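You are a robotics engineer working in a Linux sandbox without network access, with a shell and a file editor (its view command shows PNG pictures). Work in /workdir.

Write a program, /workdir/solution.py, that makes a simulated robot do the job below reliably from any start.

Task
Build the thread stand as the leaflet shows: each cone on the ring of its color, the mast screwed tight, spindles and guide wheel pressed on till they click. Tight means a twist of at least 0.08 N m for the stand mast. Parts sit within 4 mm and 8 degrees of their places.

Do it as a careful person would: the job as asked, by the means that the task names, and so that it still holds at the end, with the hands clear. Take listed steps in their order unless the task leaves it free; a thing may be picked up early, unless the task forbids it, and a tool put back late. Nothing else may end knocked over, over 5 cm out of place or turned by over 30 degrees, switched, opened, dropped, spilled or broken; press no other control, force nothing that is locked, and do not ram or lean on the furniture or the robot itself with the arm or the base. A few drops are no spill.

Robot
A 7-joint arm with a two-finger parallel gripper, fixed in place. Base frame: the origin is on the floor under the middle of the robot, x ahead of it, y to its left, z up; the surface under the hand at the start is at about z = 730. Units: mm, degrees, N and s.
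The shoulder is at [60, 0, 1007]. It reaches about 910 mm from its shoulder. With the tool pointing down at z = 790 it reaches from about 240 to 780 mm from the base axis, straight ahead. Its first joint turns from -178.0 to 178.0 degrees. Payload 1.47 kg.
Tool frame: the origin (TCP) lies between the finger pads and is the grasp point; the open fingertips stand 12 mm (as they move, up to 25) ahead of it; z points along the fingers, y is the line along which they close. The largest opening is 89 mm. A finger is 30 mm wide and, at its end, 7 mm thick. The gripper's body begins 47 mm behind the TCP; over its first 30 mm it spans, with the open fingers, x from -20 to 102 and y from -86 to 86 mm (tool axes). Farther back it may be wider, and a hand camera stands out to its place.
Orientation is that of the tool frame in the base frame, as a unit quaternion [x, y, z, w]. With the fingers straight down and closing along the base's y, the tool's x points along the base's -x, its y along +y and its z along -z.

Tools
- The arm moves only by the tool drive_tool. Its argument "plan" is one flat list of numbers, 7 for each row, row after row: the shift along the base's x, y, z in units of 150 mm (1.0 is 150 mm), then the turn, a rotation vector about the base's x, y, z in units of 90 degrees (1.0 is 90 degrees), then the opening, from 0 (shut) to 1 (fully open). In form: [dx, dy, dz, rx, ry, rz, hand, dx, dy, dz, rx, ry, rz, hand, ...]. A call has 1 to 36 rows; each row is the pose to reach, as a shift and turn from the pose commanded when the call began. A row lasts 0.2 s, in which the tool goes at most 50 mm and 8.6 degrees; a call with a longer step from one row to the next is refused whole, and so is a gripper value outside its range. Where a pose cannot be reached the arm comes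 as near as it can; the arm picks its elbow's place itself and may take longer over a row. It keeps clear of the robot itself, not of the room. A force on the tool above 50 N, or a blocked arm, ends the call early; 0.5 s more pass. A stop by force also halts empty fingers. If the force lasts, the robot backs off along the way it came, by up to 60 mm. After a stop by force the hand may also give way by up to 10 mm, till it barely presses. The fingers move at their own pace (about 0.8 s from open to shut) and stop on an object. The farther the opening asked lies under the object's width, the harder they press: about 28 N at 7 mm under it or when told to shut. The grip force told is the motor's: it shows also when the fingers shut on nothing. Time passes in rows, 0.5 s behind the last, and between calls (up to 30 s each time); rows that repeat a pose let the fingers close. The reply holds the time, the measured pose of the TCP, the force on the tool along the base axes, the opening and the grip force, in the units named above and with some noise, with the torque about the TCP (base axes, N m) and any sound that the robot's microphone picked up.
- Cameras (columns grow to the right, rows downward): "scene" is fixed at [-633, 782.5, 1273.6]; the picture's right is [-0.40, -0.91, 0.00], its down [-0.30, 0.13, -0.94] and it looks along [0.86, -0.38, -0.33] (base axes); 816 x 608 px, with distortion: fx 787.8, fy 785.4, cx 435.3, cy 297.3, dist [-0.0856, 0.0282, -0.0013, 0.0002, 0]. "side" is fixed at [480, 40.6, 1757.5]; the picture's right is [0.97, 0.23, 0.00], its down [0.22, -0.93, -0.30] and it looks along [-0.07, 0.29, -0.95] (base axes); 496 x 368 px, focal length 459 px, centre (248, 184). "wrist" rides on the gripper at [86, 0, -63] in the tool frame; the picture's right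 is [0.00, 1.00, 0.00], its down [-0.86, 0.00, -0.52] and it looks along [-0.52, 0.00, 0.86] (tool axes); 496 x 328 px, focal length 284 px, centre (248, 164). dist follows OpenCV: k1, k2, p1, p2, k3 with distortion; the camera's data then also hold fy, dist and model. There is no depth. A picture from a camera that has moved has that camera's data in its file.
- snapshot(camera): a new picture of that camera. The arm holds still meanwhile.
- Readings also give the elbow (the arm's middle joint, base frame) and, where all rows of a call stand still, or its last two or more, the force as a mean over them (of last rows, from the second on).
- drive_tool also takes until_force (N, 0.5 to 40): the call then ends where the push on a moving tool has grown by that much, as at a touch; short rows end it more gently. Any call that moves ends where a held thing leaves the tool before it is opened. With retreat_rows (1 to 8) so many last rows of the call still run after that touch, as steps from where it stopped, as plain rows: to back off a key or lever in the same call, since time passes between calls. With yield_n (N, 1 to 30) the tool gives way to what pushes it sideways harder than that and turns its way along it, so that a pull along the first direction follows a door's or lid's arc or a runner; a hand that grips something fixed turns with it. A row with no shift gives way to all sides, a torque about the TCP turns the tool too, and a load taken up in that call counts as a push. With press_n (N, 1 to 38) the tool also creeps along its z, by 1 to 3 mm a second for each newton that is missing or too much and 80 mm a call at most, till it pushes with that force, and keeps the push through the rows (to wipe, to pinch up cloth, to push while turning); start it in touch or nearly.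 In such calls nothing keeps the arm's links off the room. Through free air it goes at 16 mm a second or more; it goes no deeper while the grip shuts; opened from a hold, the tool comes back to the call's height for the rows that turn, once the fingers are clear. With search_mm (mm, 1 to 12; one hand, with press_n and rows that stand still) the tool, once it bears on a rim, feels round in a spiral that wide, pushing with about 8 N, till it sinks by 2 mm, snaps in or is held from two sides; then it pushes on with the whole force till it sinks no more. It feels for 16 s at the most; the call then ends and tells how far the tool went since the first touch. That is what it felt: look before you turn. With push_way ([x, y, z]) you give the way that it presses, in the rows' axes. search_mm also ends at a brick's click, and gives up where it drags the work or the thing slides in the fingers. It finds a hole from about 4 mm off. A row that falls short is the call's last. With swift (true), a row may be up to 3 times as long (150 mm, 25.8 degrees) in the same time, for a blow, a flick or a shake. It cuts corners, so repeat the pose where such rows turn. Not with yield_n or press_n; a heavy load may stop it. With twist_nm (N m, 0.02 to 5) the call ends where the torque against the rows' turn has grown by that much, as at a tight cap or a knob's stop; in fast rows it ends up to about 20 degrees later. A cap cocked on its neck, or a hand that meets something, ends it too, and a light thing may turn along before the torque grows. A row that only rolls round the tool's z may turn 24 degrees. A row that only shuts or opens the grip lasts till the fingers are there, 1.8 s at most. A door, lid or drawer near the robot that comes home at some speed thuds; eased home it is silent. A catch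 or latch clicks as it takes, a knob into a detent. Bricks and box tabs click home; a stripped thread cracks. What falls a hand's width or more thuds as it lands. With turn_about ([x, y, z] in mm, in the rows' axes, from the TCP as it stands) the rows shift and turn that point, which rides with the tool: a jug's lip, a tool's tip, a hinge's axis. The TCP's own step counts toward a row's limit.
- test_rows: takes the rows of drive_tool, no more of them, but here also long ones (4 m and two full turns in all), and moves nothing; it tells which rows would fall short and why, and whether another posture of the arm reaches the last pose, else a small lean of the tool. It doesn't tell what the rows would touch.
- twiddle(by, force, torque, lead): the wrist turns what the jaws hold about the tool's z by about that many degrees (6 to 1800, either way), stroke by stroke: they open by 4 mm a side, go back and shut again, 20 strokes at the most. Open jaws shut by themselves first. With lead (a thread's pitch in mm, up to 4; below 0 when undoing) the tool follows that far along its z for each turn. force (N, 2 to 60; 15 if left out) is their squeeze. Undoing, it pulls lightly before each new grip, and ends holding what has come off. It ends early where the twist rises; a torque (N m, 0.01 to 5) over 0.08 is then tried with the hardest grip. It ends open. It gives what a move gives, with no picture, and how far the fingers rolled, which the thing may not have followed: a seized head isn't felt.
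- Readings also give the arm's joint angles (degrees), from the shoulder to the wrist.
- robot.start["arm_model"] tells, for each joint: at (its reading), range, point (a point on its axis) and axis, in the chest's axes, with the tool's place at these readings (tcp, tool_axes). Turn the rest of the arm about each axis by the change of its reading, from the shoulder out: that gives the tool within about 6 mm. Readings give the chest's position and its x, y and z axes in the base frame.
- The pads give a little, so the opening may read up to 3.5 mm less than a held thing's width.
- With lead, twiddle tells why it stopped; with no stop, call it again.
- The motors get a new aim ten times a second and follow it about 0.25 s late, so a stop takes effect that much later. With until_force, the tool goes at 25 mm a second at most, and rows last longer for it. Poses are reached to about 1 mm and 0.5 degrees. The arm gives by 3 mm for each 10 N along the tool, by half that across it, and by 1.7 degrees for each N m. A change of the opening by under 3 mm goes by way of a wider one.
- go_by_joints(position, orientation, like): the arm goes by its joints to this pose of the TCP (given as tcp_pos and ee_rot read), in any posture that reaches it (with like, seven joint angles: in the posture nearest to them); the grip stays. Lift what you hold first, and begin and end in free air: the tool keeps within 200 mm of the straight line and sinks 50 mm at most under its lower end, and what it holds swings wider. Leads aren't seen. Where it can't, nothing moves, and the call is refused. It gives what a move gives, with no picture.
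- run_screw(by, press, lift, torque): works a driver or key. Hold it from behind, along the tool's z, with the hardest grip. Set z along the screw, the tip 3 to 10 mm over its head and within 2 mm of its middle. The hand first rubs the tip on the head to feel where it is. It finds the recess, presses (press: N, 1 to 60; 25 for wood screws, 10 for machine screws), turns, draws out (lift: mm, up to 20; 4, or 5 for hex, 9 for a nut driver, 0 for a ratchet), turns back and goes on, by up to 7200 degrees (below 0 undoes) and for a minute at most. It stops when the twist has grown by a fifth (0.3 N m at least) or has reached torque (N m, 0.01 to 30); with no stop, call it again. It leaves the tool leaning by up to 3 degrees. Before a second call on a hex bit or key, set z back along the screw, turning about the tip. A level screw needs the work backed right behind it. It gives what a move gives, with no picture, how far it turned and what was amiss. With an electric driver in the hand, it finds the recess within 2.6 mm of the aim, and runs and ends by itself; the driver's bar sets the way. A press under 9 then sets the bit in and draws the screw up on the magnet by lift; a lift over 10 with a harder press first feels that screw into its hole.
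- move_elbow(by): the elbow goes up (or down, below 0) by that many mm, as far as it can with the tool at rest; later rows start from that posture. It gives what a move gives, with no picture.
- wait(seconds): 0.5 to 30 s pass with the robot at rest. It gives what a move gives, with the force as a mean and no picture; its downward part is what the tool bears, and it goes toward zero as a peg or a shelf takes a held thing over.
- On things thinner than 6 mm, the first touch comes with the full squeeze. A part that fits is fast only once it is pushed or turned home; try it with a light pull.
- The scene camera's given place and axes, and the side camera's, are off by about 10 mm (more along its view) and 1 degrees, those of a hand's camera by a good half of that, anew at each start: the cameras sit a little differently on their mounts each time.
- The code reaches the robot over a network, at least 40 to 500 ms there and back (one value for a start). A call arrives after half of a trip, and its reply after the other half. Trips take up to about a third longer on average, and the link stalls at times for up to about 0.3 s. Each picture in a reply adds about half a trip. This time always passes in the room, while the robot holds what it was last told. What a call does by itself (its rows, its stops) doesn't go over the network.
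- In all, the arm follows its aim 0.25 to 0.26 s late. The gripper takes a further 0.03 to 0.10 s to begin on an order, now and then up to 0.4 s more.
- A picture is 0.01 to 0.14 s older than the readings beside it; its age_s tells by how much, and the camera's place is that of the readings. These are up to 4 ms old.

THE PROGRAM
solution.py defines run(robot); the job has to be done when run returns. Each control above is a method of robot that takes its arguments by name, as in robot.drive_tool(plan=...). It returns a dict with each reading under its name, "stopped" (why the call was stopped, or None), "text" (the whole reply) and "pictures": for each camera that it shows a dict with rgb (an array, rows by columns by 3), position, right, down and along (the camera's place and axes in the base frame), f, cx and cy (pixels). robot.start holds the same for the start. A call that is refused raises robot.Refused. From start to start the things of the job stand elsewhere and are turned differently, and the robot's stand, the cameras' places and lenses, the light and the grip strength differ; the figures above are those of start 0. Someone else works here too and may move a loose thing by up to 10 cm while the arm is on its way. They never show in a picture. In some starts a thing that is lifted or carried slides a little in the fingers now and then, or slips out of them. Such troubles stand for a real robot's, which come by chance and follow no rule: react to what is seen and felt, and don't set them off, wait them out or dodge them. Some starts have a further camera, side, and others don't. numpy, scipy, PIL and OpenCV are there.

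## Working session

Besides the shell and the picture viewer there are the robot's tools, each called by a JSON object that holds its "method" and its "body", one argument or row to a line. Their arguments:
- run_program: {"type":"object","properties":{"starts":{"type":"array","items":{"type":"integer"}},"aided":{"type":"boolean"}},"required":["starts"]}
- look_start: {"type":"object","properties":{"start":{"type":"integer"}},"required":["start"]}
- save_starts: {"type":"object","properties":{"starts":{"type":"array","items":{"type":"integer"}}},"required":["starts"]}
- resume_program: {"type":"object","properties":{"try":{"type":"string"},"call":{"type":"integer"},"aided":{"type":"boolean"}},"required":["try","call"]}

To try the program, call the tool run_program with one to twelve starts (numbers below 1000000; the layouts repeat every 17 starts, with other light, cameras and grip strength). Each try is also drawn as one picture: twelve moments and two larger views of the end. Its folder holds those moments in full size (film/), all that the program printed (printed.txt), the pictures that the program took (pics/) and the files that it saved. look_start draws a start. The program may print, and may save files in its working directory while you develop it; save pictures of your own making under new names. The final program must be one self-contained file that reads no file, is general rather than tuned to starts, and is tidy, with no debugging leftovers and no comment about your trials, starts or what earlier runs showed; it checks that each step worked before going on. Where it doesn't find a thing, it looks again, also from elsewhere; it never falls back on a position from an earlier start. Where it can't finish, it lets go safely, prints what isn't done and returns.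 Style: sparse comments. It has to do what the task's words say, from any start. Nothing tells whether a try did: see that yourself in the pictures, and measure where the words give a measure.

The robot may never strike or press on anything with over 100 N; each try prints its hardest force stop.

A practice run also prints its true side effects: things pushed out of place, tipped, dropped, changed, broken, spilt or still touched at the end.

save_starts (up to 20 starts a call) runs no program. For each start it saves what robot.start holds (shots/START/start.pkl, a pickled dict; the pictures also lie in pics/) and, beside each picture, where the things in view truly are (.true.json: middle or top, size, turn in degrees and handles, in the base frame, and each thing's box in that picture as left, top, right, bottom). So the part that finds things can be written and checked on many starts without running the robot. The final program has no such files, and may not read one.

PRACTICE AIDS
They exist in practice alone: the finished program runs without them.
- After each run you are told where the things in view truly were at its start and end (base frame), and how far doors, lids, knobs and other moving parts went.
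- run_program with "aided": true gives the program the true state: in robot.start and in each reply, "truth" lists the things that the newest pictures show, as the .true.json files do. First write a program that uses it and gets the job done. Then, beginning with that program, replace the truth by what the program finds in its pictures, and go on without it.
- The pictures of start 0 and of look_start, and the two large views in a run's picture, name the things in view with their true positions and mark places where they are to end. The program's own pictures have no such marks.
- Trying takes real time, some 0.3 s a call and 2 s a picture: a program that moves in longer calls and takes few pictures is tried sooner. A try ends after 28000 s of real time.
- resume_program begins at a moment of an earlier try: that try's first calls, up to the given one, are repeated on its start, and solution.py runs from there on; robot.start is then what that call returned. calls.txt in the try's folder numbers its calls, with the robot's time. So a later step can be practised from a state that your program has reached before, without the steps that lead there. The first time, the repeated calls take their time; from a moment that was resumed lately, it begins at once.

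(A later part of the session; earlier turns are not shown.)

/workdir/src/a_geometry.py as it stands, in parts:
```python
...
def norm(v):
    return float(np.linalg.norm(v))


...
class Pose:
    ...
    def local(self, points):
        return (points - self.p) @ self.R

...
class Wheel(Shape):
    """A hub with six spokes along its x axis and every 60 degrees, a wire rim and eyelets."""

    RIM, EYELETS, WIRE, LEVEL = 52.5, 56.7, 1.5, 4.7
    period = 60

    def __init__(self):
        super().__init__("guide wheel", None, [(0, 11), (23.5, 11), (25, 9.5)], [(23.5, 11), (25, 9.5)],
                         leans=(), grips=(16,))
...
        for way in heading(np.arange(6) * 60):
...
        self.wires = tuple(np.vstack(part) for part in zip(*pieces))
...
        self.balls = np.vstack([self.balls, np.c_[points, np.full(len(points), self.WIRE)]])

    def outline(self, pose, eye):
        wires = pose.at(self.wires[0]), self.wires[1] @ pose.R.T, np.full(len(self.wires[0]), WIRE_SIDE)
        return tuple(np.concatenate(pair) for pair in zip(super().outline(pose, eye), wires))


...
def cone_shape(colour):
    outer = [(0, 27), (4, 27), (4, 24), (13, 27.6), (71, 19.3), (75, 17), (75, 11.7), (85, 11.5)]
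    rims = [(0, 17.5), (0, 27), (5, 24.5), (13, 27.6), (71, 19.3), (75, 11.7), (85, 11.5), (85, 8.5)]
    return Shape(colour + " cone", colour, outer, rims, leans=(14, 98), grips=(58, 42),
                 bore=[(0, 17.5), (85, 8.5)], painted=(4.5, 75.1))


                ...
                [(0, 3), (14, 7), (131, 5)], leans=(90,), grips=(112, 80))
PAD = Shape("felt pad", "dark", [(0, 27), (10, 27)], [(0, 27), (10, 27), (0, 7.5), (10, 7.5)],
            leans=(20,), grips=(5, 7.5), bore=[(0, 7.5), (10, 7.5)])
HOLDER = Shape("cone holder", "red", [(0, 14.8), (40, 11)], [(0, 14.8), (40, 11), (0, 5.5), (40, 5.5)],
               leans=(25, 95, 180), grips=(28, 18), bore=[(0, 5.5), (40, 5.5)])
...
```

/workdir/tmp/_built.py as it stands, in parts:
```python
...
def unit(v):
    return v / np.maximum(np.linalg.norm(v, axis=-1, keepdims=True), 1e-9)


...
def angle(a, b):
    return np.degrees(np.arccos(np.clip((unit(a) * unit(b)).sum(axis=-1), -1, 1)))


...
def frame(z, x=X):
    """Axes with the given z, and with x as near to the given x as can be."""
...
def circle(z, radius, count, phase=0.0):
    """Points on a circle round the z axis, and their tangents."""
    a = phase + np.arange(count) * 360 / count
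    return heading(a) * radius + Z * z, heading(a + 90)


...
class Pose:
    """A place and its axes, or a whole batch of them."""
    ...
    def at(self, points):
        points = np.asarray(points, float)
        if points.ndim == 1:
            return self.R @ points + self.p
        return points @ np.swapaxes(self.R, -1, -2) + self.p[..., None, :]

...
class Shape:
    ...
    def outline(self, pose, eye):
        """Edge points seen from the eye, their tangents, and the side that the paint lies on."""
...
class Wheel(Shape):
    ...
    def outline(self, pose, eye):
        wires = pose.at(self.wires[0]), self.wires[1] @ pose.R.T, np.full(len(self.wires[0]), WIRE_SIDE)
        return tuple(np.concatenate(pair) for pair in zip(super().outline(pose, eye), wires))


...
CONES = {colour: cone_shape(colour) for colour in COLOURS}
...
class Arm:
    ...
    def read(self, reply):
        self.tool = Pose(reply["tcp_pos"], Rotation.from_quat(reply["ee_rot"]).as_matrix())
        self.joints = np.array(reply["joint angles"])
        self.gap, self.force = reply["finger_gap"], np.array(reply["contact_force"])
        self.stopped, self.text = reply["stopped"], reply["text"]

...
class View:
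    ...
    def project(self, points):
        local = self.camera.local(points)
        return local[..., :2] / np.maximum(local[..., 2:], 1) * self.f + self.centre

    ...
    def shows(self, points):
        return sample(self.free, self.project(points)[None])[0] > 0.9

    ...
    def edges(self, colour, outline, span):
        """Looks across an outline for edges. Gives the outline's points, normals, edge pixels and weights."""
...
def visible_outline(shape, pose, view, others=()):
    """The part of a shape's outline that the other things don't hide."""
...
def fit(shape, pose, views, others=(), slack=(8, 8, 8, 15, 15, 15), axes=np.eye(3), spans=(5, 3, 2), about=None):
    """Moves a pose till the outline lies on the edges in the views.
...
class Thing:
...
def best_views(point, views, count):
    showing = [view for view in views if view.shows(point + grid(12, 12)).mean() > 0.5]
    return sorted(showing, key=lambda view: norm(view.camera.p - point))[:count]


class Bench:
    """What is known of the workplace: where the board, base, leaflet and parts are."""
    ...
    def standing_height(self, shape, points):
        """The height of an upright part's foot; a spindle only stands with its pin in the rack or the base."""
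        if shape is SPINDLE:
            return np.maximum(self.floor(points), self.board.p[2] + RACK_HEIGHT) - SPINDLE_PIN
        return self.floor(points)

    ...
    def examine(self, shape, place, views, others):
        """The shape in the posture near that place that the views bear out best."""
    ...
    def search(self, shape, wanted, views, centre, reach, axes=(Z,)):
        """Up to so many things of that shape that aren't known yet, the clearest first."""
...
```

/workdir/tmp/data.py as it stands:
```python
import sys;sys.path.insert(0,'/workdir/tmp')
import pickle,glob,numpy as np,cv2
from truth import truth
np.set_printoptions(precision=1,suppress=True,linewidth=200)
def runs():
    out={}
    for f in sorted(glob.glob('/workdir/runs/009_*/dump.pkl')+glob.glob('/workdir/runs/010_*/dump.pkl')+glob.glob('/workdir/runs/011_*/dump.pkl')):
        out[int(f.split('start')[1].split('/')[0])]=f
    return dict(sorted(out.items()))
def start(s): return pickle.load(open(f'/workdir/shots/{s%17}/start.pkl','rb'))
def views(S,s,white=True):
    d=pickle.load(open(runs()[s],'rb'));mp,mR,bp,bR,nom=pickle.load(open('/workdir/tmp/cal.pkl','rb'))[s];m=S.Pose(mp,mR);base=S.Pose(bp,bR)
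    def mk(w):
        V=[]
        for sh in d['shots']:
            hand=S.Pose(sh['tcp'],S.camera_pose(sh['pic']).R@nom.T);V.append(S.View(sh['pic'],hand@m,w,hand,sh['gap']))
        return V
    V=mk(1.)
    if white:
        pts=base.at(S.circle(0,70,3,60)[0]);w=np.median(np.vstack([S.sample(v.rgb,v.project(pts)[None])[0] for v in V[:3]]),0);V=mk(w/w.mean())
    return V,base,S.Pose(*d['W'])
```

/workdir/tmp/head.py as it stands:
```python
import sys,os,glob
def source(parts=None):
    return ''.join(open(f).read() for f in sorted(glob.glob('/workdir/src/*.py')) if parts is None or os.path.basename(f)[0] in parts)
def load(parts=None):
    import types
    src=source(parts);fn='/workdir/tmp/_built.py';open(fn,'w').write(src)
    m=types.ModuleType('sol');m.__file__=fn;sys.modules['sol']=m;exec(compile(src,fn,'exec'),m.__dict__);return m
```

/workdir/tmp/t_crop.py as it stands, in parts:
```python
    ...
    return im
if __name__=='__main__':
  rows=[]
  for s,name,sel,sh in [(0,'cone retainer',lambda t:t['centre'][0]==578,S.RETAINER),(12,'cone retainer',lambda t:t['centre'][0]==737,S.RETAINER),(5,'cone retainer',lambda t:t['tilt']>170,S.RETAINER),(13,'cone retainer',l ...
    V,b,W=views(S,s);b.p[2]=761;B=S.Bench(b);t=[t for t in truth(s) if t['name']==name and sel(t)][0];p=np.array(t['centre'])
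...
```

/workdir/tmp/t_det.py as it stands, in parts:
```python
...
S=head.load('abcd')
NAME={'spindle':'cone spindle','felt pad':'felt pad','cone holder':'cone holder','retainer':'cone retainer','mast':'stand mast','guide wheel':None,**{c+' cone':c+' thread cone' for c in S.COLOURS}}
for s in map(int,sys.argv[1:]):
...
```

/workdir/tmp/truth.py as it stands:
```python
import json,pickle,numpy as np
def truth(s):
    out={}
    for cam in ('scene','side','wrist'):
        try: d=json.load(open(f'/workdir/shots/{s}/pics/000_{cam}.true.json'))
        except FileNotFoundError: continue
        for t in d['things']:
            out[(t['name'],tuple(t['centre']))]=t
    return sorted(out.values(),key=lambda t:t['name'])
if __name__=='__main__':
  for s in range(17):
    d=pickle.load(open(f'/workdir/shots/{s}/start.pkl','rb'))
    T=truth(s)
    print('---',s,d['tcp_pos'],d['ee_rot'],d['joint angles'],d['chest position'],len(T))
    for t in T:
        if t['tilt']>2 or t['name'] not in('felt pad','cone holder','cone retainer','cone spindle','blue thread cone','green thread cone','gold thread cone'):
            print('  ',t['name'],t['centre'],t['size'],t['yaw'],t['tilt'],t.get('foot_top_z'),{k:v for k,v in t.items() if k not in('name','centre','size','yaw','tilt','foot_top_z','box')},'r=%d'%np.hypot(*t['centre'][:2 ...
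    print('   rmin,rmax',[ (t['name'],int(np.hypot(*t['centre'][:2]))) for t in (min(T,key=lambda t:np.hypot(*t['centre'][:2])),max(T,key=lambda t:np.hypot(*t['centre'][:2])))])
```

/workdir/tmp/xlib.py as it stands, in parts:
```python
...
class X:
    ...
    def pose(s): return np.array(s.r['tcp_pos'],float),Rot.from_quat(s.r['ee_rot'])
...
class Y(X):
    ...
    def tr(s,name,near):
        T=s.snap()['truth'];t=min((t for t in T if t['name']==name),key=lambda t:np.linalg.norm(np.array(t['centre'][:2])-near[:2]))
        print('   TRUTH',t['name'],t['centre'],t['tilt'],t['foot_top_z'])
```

View /workdir/tmp/m.png

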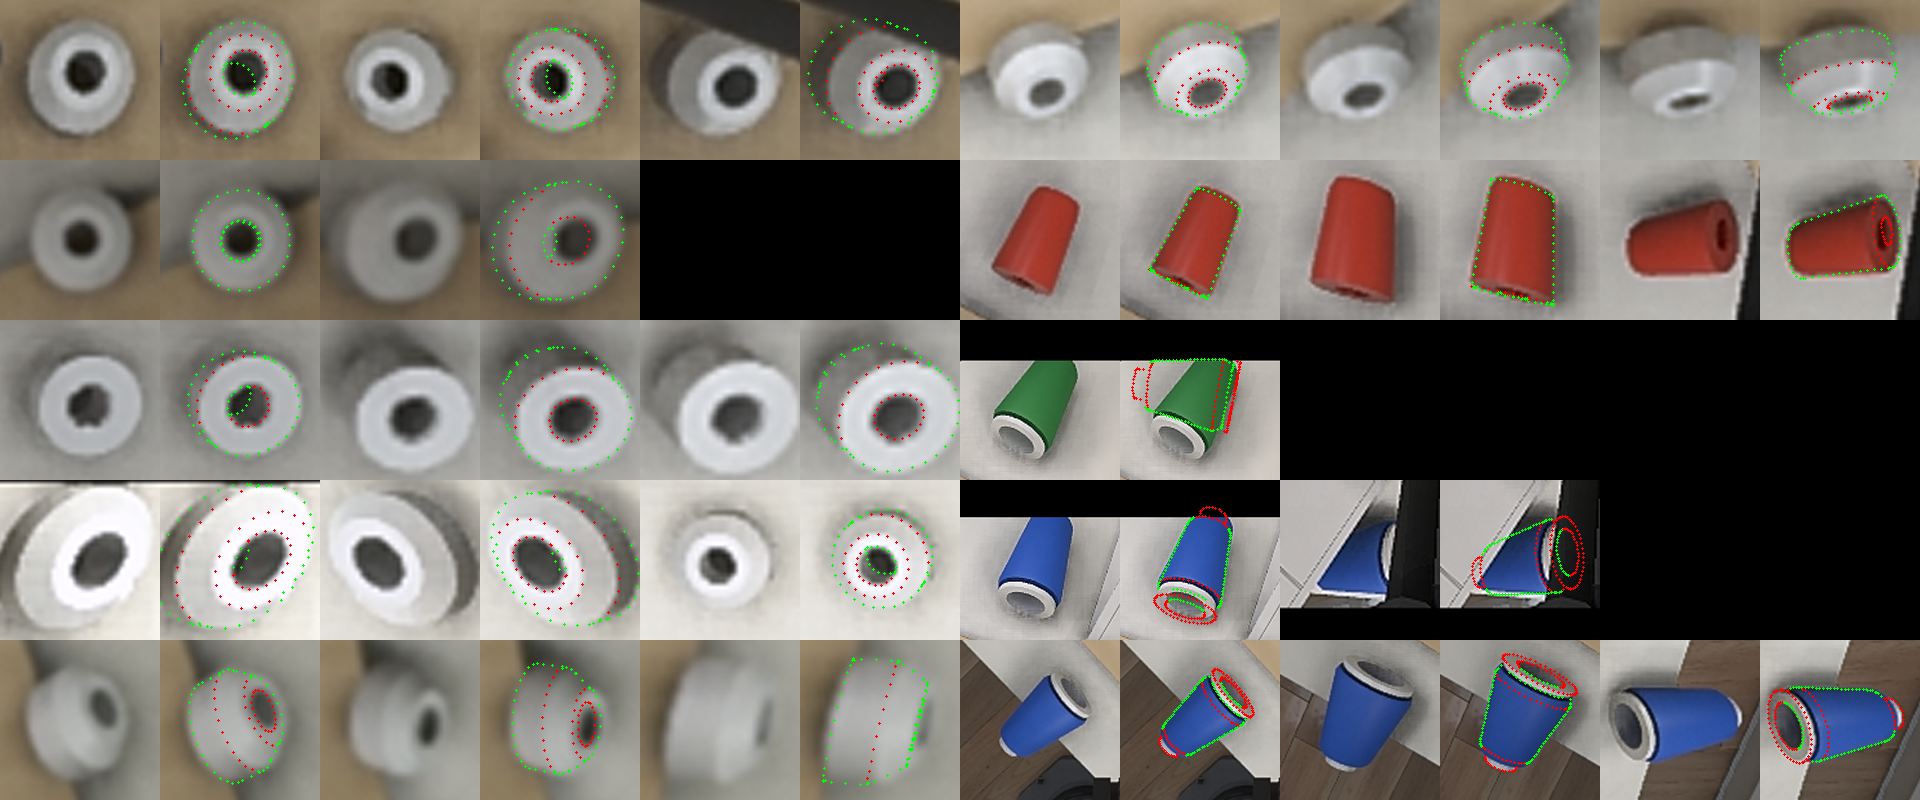

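```bash
cd /workdir && cat > tmp/t_prof.py <<'E'
import sys;sys.path.insert(0,'/workdir/tmp')
from data import *
import head,time
S=head.load('abcd')
def side(v,shape,pose,k=6,pad=6):
    d=v.camera.p-pose.at(shape.middle);R=S.frame(pose.axis,d);a,z=np.meshgrid(np.arange(-shape.radius-pad,shape.radius+pad,1/k),np.arange(shape.height+pad+6,-pad-6,-1/k))
    P=pose.p+a[...,None]*R[:,1]+z[...,None]*R[:,2]
    im=cv2.remap(v.rgb,v.project(P).astype(np.float32),None,cv2.INTER_CUBIC).clip(0,255).astype(np.uint8)[...,::-1].copy()
    o=shape.outline(pose,v.camera.p)[0];r=o-v.camera.p;t=((pose.p-v.camera.p)@R[:,0])/(r@R[:,0]);L=(v.camera.p+r*t[:,None]-pose.p)@R
    for q in L: cv2.circle(im,(int((q[1]+shape.radius+pad)*k),int((shape.height+pad+6-q[2])*k)),1,(0,255,255),-1)
    for zz in range(0,int(shape.height)+1,5):
        y=int((shape.height+pad+6-zz)*k);cv2.line(im,(0,y),(8,y),(0,0,255));cv2.putText(im,str(zz),(9,y+4),0,.33,(0,0,255))
    return im
if __name__=='__main__':
  ims=[]
  for s,c in ((5,'blue'),(6,'blue'),(7,'green'),(13,'blue')):
    V,b,W=views(S,s);b.p[2]=761;B=S.Bench(b);t=[t for t in truth(s) if t['name']==c+' thread cone'][0];p=np.array(t['centre']);sh=S.CONES[c]
    th=B.examine(sh,p,V,[]);ax=S.unit(th.pose.axis*[1,1,0]);ax=ax*np.sin(np.radians(98))+S.Z*np.cos(np.radians(98));pose=S.Pose(p-ax*42.5,S.frame(ax))
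    v=min(S.best_views(p,V,9),key=lambda v:abs(S.angle(v.camera.p-p,ax)-90));print(S.angle(v.camera.p-p,ax));ims.append(side(v,sh,pose))
  cv2.imwrite('tmp/m.png',np.hstack(ims))
E
python3 tmp/t_prof.py
```

```text
115.26185389717
112.46379658397473
102.92852883531923
110.06205153282892
```

View /workdir/tmp/m.png

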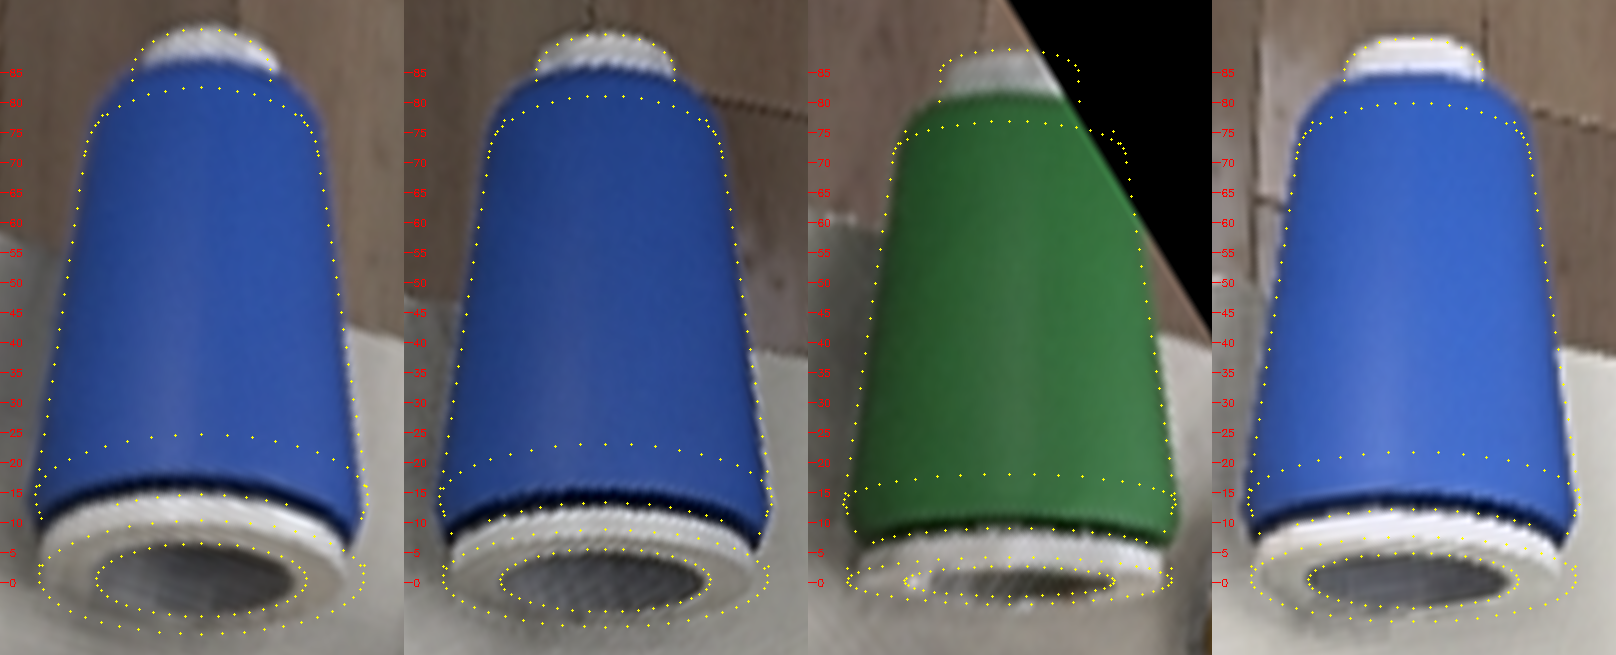

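```bash
cd /workdir && python3 - <<'E'
s=open('src/a_geometry.py').read()
s=s.replace('''    outer = [(0, 27), (4, 27), (4, 24), (13, 27.6), (71, 19.3), (75, 17), (75, 11.7), (85, 11.5)]
    rims = [(0, 17.5), (0, 27), (5, 24.5), (13, 27.6), (71, 19.3), (75, 11.7), (85, 11.5), (85, 8.5)]''','''    outer = [(0, 25.5), (4.5, 25.5), (7.5, 27.7), (72, 19.3), (77, 15.5), (77, 11.7), (85, 11.5)]
    rims = [(0, 16.8), (0, 25.5), (4.5, 25.5), (7.5, 27.7), (72, 19.3), (77, 15.5), (77, 11.7), (85, 11.5), (85, 8.5)]''')
s=s.replace("bore=[(0, 17.5), (85, 8.5)], painted=(4.5, 75.1))","bore=[(0, 16.8), (85, 8.5)], painted=(4.6, 77.1))")
open('src/a_geometry.py','w').write(s)
E
cat > tmp/t_shape.py <<'E'
import sys;sys.path.insert(0,'/workdir/tmp')
from data import *
import head,time,collections
np.set_printoptions(precision=2)
S=head.load('abcd')
NAME={'cone spindle':S.SPINDLE,'felt pad':S.PAD,'cone holder':S.HOLDER,'cone retainer':S.RETAINER,'stand mast':S.MAST,**{c+' thread cone':S.CONES[c] for c in S.COLOURS}}
R=collections.defaultdict(list);N=collections.Counter()
for s in runs():
    V,b,W=views(S,s);b.p[2]=761;B=S.Bench(b);Th=[]
    for t in truth(s):
        sh=NAME[t['name']];p=np.array(t['centre'])
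        if t['tilt']==0: p[2]=B.standing_height(sh,p*1.) if sh is S.SPINDLE else (741 if t['foot_top_z'][0]>735 else 730);Th.append(S.Thing(sh,S.Pose(p)))
        elif 'thread' in t['name'] and s in(5,6,7,13): Th.append(B.examine(sh,p,V,[]))
    if s in (0,1,3,4,6,7,9,10,11,13): Th+=B.search(S.WHEEL,1,V,W.at([300,40,0]),100)[:1]
    for th in Th:
        sh=th.shape;vs=S.best_views(th.middle,V,5);oth=[o for o in Th if o is not th]
        th.pose=S.fit(sh,th.pose,vs,oth,(3,3,.01,.01,.01,3) if th.pose.tilt<1 else (1,1,1,5,5,5),spans=(3,2))
        for v in vs:
            o=S.visible_outline(sh,th.pose,v,oth)
            if len(o[0])<5: continue
            def key(L,T):
                r=np.hypot(L[0],L[1])
                if sh is S.WHEEL and r>12: return ('wire rim' if r>50 else 'spoke',0,0)
                if abs(T[2])<.1: return ('rim',round(L[2],1),round(r,1))
                i=np.searchsorted(sh.outer[:,0],L[2]);return ('side',round(sh.outer[i-1,0],1),round(sh.outer[i,0],1))
            Ls=th.pose.local(o[0]);Ts=o[1]@th.pose.R;ks=[(sh.name.split()[-1],)+key(L,T) for L,T in zip(Ls,Ts)]
            for k,sv in zip(ks,v.shows(o[0])): N[k]+=sv
            P,n,f,w=v.edges(sh.colour,o,2.5)
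            for p,nn,ff,ww in zip(P,n,f,w):
                i=np.linalg.norm(o[0]-p,axis=1).argmin();L=Ls[i];rad=th.pose.R@S.unit(L*[1,1,0]);px=v.project(p);a=(v.project(p+rad*.1)-px)@nn*10;c=(v.project(p+th.pose.axis*.1)-px)@nn*10;k=ks[i]
                if k[1]=='side': u=(L[2]-k[2])/(k[3]-k[2]);a,c=a*(1-u),a*u
                R[k].append((a,c,(ff-px)@nn,ww))
from scipy.optimize import least_squares
for k in sorted(R):
    d=np.array(R[k])
    if len(d)<40: continue
    so=least_squares(lambda x:np.r_[(d[:,:2]@x-d[:,2])*d[:,3],x*.3],[0,0],loss='cauchy',f_scale=.4)
    print(k,N[k],'found %.2f'%(d[:,3].sum()/N[k]),'d',so.x,'inl %.2f'%((abs(d[:,:2]@so.x-d[:,2])<.6)@d[:,3]/N[k]))
E
python3 tmp/t_shape.py
```

```text
('cone', 'rim', np.float64(0.0), np.float64(16.8)) 664 found 0.97 d [ 0.15 -0.  ] inl 0.79
('cone', 'rim', np.float64(-0.0), np.float64(25.5)) 1722 found 0.94 d [-0.77  0.31] inl 0.49
('cone', 'rim', np.float64(4.5), np.float64(25.5)) 545 found 0.99 d [-0.74  0.39] inl 0.78
('cone', 'rim', np.float64(7.5), np.float64(27.7)) 3240 found 0.99 d [0.06 2.08] inl 0.77
('cone', 'rim', np.float64(72.0), np.float64(19.3)) 3858 found 0.67 d [-0.28  2.59] inl 0.36
('cone', 'rim', np.float64(77.0), np.float64(11.7)) 1284 found 0.98 d [-0.23 -0.42] inl 0.69
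('cone', 'rim', np.float64(77.0), np.float64(15.5)) 2954 found 0.65 d [ 1.82 -0.78] inl 0.26
('cone', 'rim', np.float64(85.0), np.float64(8.5)) 1733 found 1.00 d [-0.1 -0.1] inl 0.96
('cone', 'rim', np.float64(85.0), np.float64(11.5)) 2271 found 1.00 d [ 0.14 -0.2 ] inl 0.89
('cone', 'side', np.float64(0.0), np.float64(4.5)) 56 found 0.97 d [-0.4  -0.66] inl 0.73
('cone', 'side', np.float64(4.5), np.float64(7.5)) 55 found 0.97 d [-1.09 -1.09] inl 0.66
('cone', 'side', np.float64(7.5), np.float64(72.0)) 5132 found 1.00 d [0.42 0.24] inl 0.96
('cone', 'side', np.float64(72.0), np.float64(77.0)) 81 found 0.98 d [1.38 1.49] inl 0.77
('cone', 'side', np.float64(77.0), np.float64(85.0)) 548 found 1.00 d [-0.16  0.21] inl 0.91
('holder', 'rim', np.float64(-0.0), np.float64(5.5)) 199 found 0.97 d [  1.68 -13.38] inl 0.52
('holder', 'rim', np.float64(0.0), np.float64(14.8)) 3668 found 1.00 d [0.   0.18] inl 0.96
('holder', 'rim', np.float64(40.0), np.float64(5.5)) 3593 found 1.00 d [-0.41 -0.  ] inl 0.95
('holder', 'rim', np.float64(40.0), np.float64(11.0)) 4300 found 1.00 d [-0.49 -0.21] inl 0.79
('holder', 'side', np.float64(0.0), np.float64(40.0)) 4756 found 1.00 d [-0.    0.35] inl 0.97
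('mast', 'rim', np.float64(0.0), np.float64(9.5)) 566 found 0.99 d [0.13 0.09] inl 0.86
('mast', 'rim', np.float64(14.0), np.float64(9.5)) 876 found 0.88 d [0.14 1.37] inl 0.62
('mast', 'rim', np.float64(149.0), np.float64(12.3)) 489 found 0.98 d [-0.19  1.42] inl 0.88
('mast', 'rim', np.float64(177.0), np.float64(12.3)) 780 found 0.98 d [-0.06  0.51] inl 0.68
('mast', 'rim', np.float64(190.0), np.float64(3.8)) 600 found 0.99 d [ 0.03 -0.25] inl 0.70
('mast', 'side', np.float64(0.0), np.float64(14.0)) 206 found 0.93 d [ 0.09 -0.03] inl 0.72
('mast', 'side', np.float64(14.0), np.float64(149.0)) 1760 found 0.83 d [0.04 0.26] inl 0.76
('mast', 'side', np.float64(149.0), np.float64(177.0)) 240 found 1.00 d [-0.1  -0.15] inl 0.99
('mast', 'side', np.float64(177.0), np.float64(190.5)) 120 found 0.86 d [ 0.21 -0.68] inl 0.63
('pad', 'rim', np.float64(0.0), np.float64(7.5)) 1170 found 0.96 d [0.25 0.25] inl 0.72
('pad', 'rim', np.float64(0.0), np.float64(27.0)) 3196 found 0.99 d [0.13 0.97] inl 0.95
('pad', 'rim', np.float64(10.0), np.float64(7.5)) 3012 found 0.94 d [ 0.03 -0.09] inl 0.87
('pad', 'rim', np.float64(10.0), np.float64(27.0)) 6362 found 1.00 d [-0.   -0.27] inl 0.85
('pad', 'side', np.float64(0.0), np.float64(10.0)) 859 found 0.99 d [ 0.19 -0.04] inl 0.96
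('retainer', 'rim', np.float64(0.0), np.float64(5.5)) 754 found 0.97 d [ 0.21 -0.45] inl 0.49
('retainer', 'rim', np.float64(-0.0), np.float64(13.5)) 2387 found 0.95 d [-0.41 -0.88] inl 0.59
('retainer', 'rim', np.float64(8.0), np.float64(13.5)) 4331 found 0.97 d [-0.08  0.58] inl 0.88
('retainer', 'rim', np.float64(14.0), np.float64(5.5)) 3193 found 1.00 d [-0.49 -0.11] inl 0.96
('retainer', 'rim', np.float64(14.0), np.float64(9.0)) 3181 found 0.96 d [-0.06  0.13] inl 0.73
('retainer', 'side', np.float64(0.0), np.float64(8.0)) 956 found 0.97 d [-0.39 -0.09] inl 0.74
('retainer', 'side', np.float64(8.0), np.float64(14.0)) 397 found 0.99 d [0.29 0.32] inl 0.78
('spindle', 'rim', np.float64(-0.0), np.float64(3.0)) 1217 found 0.86 d [-1.16  1.74] inl 0.45
('spindle', 'rim', np.float64(14.0), np.float64(7.0)) 2870 found 0.99 d [-0.09 -0.65] inl 0.95
('spindle', 'rim', np.float64(131.0), np.float64(5.0)) 3068 found 0.97 d [-0.23  0.09] inl 0.63
('spindle', 'side', np.float64(1.0), np.float64(13.0)) 233 found 0.73 d [0.13 3.17] inl 0.46
('spindle', 'side', np.float64(16.0), np.float64(131.0)) 10543 found 0.99 d [-0.43 -0.36] inl 0.87
('wheel', 'rim', np.float64(23.5), np.float64(11.0)) 621 found 1.00 d [-0.16  0.38] inl 0.93
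('wheel', 'rim', np.float64(25.0), np.float64(9.5)) 524 found 1.00 d [ 1.33 -1.09] inl 0.92
('wheel', 'side', np.float64(0.0), np.float64(23.5)) 444 found 0.98 d [-0.29 -0.27] inl 0.82
('wheel', 'spoke', 0, 0) 1438 found 0.92 d [ 0.   -1.17] inl 0.77
('wheel', 'wire rim', 0, 0) 1762 found 0.93 d [-1.21 -1.05] inl 0.72
```

```bash
cd /workdir && ls && ls src tmp && wc -l src/*.py && cat src/a_geometry.py
```

```text
pics
runs
shots
solution.py
src
start0
tmp
src:
a_geometry.py
b_arm.py
c_pictures.py
d_bench.py

tmp:
_built.py
all_scene0.jpg
all_scene1.jpg
all_side0.jpg
all_side1.jpg
all_wrist0.jpg
all_wrist1.jpg
cal.pkl
cal0.py
cal1.py
crop.py
data.py
geo.py
head.py
leaf.py
leaf2.py
leaf3.py
load.txt
m.jpg
m.png
m2.jpg
mont.py
mosaic.py
o1.txt
o2.txt
survey_x.py
t_cal.py
t_crop.py
t_det.py
t_prof.py
t_shape.py
truth.py
x003.npy
xlib.py
  296 src/a_geometry.py
  142 src/b_arm.py
  232 src/c_pictures.py
  153 src/d_bench.py
  823 total
"""Builds the thread stand: spindles, pads, holders, cones, retainers, mast, guide wheel.

The hand camera is calibrated on the base's rings. Parts are found by fitting their outlines to
several pictures, gripped where the hand is clear of everything else, stood upright if need be,
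measured again in the hand, and checked on the stand before the next one is fetched.
Units are mm, degrees and N, in the robot's base frame.
"""
import functools
import itertools

import cv2
import numpy as np
from scipy.ndimage import gaussian_filter1d
from scipy.optimize import least_squares
from scipy.spatial.transform import Rotation

X, Y, Z = np.eye(3)
WIRE_SIDE = 2


def unit(v):
    return v / np.maximum(np.linalg.norm(v, axis=-1, keepdims=True), 1e-9)


def norm(v):
    return float(np.linalg.norm(v))


def turn(vector):
    return Rotation.from_rotvec(vector, degrees=True).as_matrix()


def turn_between(first, second):
    return Rotation.from_matrix(second @ first.T).as_rotvec(degrees=True)


def angle(a, b):
    return np.degrees(np.arccos(np.clip((unit(a) * unit(b)).sum(axis=-1), -1, 1)))


def bearing(v):
    return np.degrees(np.arctan2(v[..., 1], v[..., 0]))


def wrap(degrees, period=360):
    return (degrees + period / 2) % period - period / 2


def heading(degrees):
    a = np.radians(degrees)
    return np.stack([np.cos(a), np.sin(a), np.zeros_like(a)], axis=-1)


def frame(z, x=X):
    """Axes with the given z, and with x as near to the given x as can be."""
    z = unit(np.asarray(z, float))
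    if norm(np.cross(z, x)) < 1e-6:
        x = Y if abs(z[1]) < 0.9 else Z
    x = unit(x - (x @ z) * z)
    return np.column_stack([x, np.cross(z, x), z])


def circle(z, radius, count, phase=0.0):
    """Points on a circle round the z axis, and their tangents."""
    a = phase + np.arange(count) * 360 / count
    return heading(a) * radius + Z * z, heading(a + 90)


def segment(start, end, spacing):
    """Points along a line, and their tangents."""
    start, end = np.asarray(start, float), np.asarray(end, float)
    count = max(1, round(norm(end - start) / spacing))
    share = (np.arange(count)[:, None] + 0.5) / count
    return start + share * (end - start), np.tile(unit(end - start), (count, 1))


class Pose:
    """A place and its axes, or a whole batch of them."""

    def __init__(self, p=(0, 0, 0), R=None):
        self.p = np.array(p, float)
        self.R = np.eye(3) if R is None else np.array(R, float)

    @classmethod
    def batch(cls, poses):
        return cls([pose.p for pose in poses], [pose.R for pose in poses])

    def __len__(self):
        return len(self.p)

    def __getitem__(self, index):
        return Pose(self.p[index], self.R[index])

    def __matmul__(self, other):
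        return Pose(self.p + (self.R @ other.p[..., None])[..., 0], self.R @ other.R)

    @property
    def axis(self):
        return self.R[..., 2]

    @property
    def tilt(self):
        return angle(self.axis, Z)

    def inverse(self):
        back = np.swapaxes(self.R, -1, -2)
        return Pose(-(back @ self.p[..., None])[..., 0], back)

    def at(self, points):
        points = np.asarray(points, float)
        if points.ndim == 1:
            return self.R @ points + self.p
        return points @ np.swapaxes(self.R, -1, -2) + self.p[..., None, :]

    def local(self, points):
        return (points - self.p) @ self.R

    def shifted(self, shift):
        return Pose(self.p + shift, self.R)

    def turned(self, vector, about):
        R = turn(vector)
        return Pose(about + R @ (self.p - about), R @ self.R)

    def toward(self, other, share):
        return Pose(self.p + share * (other.p - self.p), turn(share * turn_between(self.R, other.R)) @ self.R)


class Shape:
    """A solid of revolution, given as (height, radius) corners above the middle of its foot.

    rims: its sharp circular edges. painted: the heights between which it has its colour.
    leans: the tilts at which it can come to rest. grips: the heights at which it can be held.
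    """

    period = 15

    def __init__(self, name, colour, outer, rims, leans, grips, bore=None, painted=None):
        self.name, self.colour, self.rims, self.leans, self.grips = name, colour, rims, leans, grips
        self.outer = np.array(outer, float)
        self.outer[:, 0] += np.arange(len(outer)) * 1e-4
        self.bore = np.array(bore or [(0, -9), (1, -9)], float)
        self.height, self.radius = self.outer.max(axis=0)
        self.painted = painted or (0, self.height)
        self.middle = Z * self.height / 2
        self.size = float(np.hypot(self.height / 2, self.radius))
        self.balls = self._fill()
        self._outlines = {}

    def radius_at(self, z):
        return np.interp(z, *self.outer.T)

    def depth(self, points):
        """How far points lie inside the material; below 0 outside."""
        r, z = np.hypot(points[..., 0], points[..., 1]), points[..., 2]
        wall = np.minimum(self.radius_at(z) - r, r - np.interp(z, *self.bore.T))
        return np.minimum(wall, np.minimum(z, self.height - z))

    def distance(self, points):
        """About how far points are from the part, its bore taken as filled."""
        r, z = np.hypot(points[..., 0], points[..., 1]), points[..., 2]
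        beyond = np.maximum(-z, z - self.height)
        aside = r - self.radius_at(z)
        return np.where((beyond > 0) & (aside > 0), np.hypot(beyond, aside), np.maximum(beyond, aside))

    def _fill(self):
        """Balls (x, y, z, radius) that stand in for the part where clearance is judged."""
        balls = []
        for z in np.linspace(2, self.height - 2, max(2, round(self.height / 4.5))):
            r = self.radius_at(z)
            if r < 7.5:
                balls.append([[0, 0, z, r]])
                continue
            end = min(z, self.height - z) < 2.5
            for ring in np.arange(r - 2, 4, -6) if end else [r - 2]:
                points = circle(z, ring, int(ring * 1.2) + 3, phase=z * 40)[0]
                balls.append(np.c_[points, np.full(len(points), 2.0)])
        return np.vstack(balls)

    def outline(self, pose, eye):
        """Edge points seen from the eye, their tangents, and the side that the paint lies on."""
        sight = eye - pose.at(self.middle)
        key = (round(angle(sight, pose.axis) / 4), round(np.log(norm(sight)) * 3))
        if key not in self._outlines:
            slant = np.radians(key[0] * 4)
            eye = self.middle + np.exp(key[1] / 3) * np.array([np.sin(slant), 0, np.cos(slant)])
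            self._outlines[key] = self._outline(eye)
        points, tangents, sides = self._outlines[key]
        R = frame(pose.axis, sight)
        return points @ R.T + pose.p, tangents @ R.T, sides

    def _outline(self, eye):
        pieces = [circle(z, r, int(np.clip(r * 2.2, 20, 44))) for z, r in self.rims]
        for (z0, r0), (z1, r1) in zip(self.outer, self.outer[1:]):
            cosine = (r0 + (r1 - r0) / (z1 - z0) * (eye[2] - z0)) / max(eye[0], 1e-6)
            if z1 - z0 > 3 and abs(cosine) < 1:
                for way in heading(np.degrees(np.arccos(cosine)) * np.array([-1, 1])):
                    pieces.append(segment(way * r0 + Z * z0, way * r1 + Z * z1, max(3, self.height / 30)))
        points, tangents = (np.vstack(part) for part in zip(*pieces))
        rays = unit(eye - points)
        steps = np.arange(0.8, 2 * self.size, 0.8)
        seen = self.depth(points[:, None] + rays[:, None] * steps[:, None]).max(axis=1) < 0.2
        points, tangents, rays = points[seen], tangents[seen], rays[seen]
        across = unit(np.cross(tangents, rays))
        steps = np.arange(2 * self.size, -2 * self.size, -0.8)
        sides = np.zeros(len(points))
        for side in (-1, 1):
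            probes = (points + side * across)[:, None] + rays[:, None] * steps[:, None]
            inside = self.depth(probes) > 0
            z = probes[np.arange(len(points)), inside.argmax(axis=1), 2]
            sides += side * (inside.any(axis=1) & (z >= self.painted[0]) & (z <= self.painted[1]))
        return points, tangents, sides


class Wheel(Shape):
    """A hub with six spokes along its x axis and every 60 degrees, a wire rim and eyelets."""

    RIM, EYELETS, WIRE, LEVEL = 52.5, 56.7, 1.5, 4.7
    period = 60

    def __init__(self):
        super().__init__("guide wheel", None, [(0, 11), (23.5, 11), (25, 9.5)], [(23.5, 11), (25, 9.5)],
                         leans=(), grips=(16,))
        pieces = [circle(self.LEVEL, self.RIM, 72, phase=2.5)]
        for way in heading(np.arange(6) * 60):
            pieces.append(segment(way * 17 + Z * self.LEVEL, way * 47 + Z * self.LEVEL, 3.5))
        self.wires = tuple(np.vstack(part) for part in zip(*pieces))
        points = np.vstack([self.wires[0], circle(self.LEVEL, self.EYELETS + 3, 6)[0]])
        self.balls = np.vstack([self.balls, np.c_[points, np.full(len(points), self.WIRE)]])

    def outline(self, pose, eye):
        wires = pose.at(self.wires[0]), self.wires[1] @ pose.R.T, np.full(len(self.wires[0]), WIRE_SIDE)
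        return tuple(np.concatenate(pair) for pair in zip(super().outline(pose, eye), wires))


class Drawing:
    """Flat lines whose look doesn't depend on where they are seen from."""

    middle = np.zeros(3)

    def __init__(self, colour, pieces):
        self.colour = colour
        self.points, self.tangents = (np.vstack([piece[i] for piece in pieces]) for i in range(2))
        self.sides = np.concatenate([np.full(len(points), side) for points, _, side in pieces])

    def outline(self, pose, eye):
        return pose.at(self.points), self.tangents @ pose.R.T, self.sides


def ring_edges(station):
    inner, outer = (circle(0, radius, 44) for radius in RING_RADII)
    return [(inner[0] + station, inner[1], 1), (outer[0] + station, outer[1], -1)]


def cone_shape(colour):
    outer = [(0, 25.5), (4.5, 25.5), (7.5, 27.7), (72, 19.3), (77, 15.5), (77, 11.7), (85, 11.5)]
    rims = [(0, 16.8), (0, 25.5), (4.5, 25.5), (7.5, 27.7), (72, 19.3), (77, 15.5), (77, 11.7), (85, 11.5), (85, 8.5)]
    return Shape(colour + " cone", colour, outer, rims, leans=(14, 98), grips=(58, 42),
                 bore=[(0, 16.8), (85, 8.5)], painted=(4.6, 77.1))


def lines(ends, spacing, side):
    return [(*segment(start, end, spacing), side) for start, end in ends]


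SPINDLE = Shape("spindle", None, [(0, 3), (1, 3.6), (13, 3.6), (13, 7), (15, 7), (16, 5), (131, 5), (133, 3.4)],
                [(0, 3), (14, 7), (131, 5)], leans=(90,), grips=(112, 80))
PAD = Shape("felt pad", "dark", [(0, 27), (10, 27)], [(0, 27), (10, 27), (0, 7.5), (10, 7.5)],
            leans=(20,), grips=(5, 7.5), bore=[(0, 7.5), (10, 7.5)])
HOLDER = Shape("cone holder", "red", [(0, 14.8), (40, 11)], [(0, 14.8), (40, 11), (0, 5.5), (40, 5.5)],
               leans=(25, 95, 180), grips=(28, 18), bore=[(0, 5.5), (40, 5.5)])
RETAINER = Shape("retainer", None, [(0, 13.5), (8, 13.5), (14, 9)],
                 [(0, 13.5), (8, 13.5), (14, 9), (0, 5.5), (14, 5.5)],
                 leans=(39, 90, 180), grips=(5, 6.5), bore=[(0, 5.5), (14, 5.5)])
MAST = Shape("mast", None, [(0, 9.5), (14, 9.5), (14, 5.2), (149, 5.2), (149, 12.3), (177, 12.3), (177, 4), (190.5, 4)],
             [(0, 9.5), (14, 9.5), (149, 12.3), (177, 12.3), (190, 3.8)], leans=(89,), grips=(162,))
WHEEL = Wheel()
COLOURS = ("blue", "gold", "green")
CONES = {colour: cone_shape(colour) for colour in COLOURS}

# The base's frame lies in the middle of its top, with x toward the blue ring.
BASE_RADIUS, BASE_HEIGHT, BOARD_HEIGHT, RACK_HEIGHT, SPINDLE_PIN = 98.0, 20.0, 11.0, 16.0, 13.0
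RING_RADII = (22.2, 35.7)
STATIONS = {colour: 58 * heading(120 * i) for i, colour in enumerate(COLOURS)}
BASE = Drawing("vivid", [edge for station in STATIONS.values() for edge in ring_edges(station)])

# The board's frame lies in the middle of its top, with y toward the leaflet.
BOARD_HALF = np.array([360.0, 150.0])
BOARD_CORNERS = np.array([[-1, -1, 0], [1, -1, 0], [1, 1, 0], [-1, 1, 0]]) * [*BOARD_HALF, 0]
BOARD = Drawing(None, lines(zip(BOARD_CORNERS, np.roll(BOARD_CORNERS, 1, axis=0)), 10, 0))

# The leaflet is an A3 card; its frame lies in the middle of its lower edge.
LEAFLET_HALF, LEAFLET_LENGTH, LEAFLET_SLOPE = 210.0, 297.0, 60.0
LEAFLET = Drawing(None, lines([((-201, y, 0), (201, y, 0)) for y in (3, 95, 182)]
                              + [((x, 8, 0), (x, 182, 0)) for x in (-205, 0, 205)]
                              + [((x, 95, 0), (x, 182, 0)) for x in (-100.5, 100.5)], 7, WIRE_SIDE))
```

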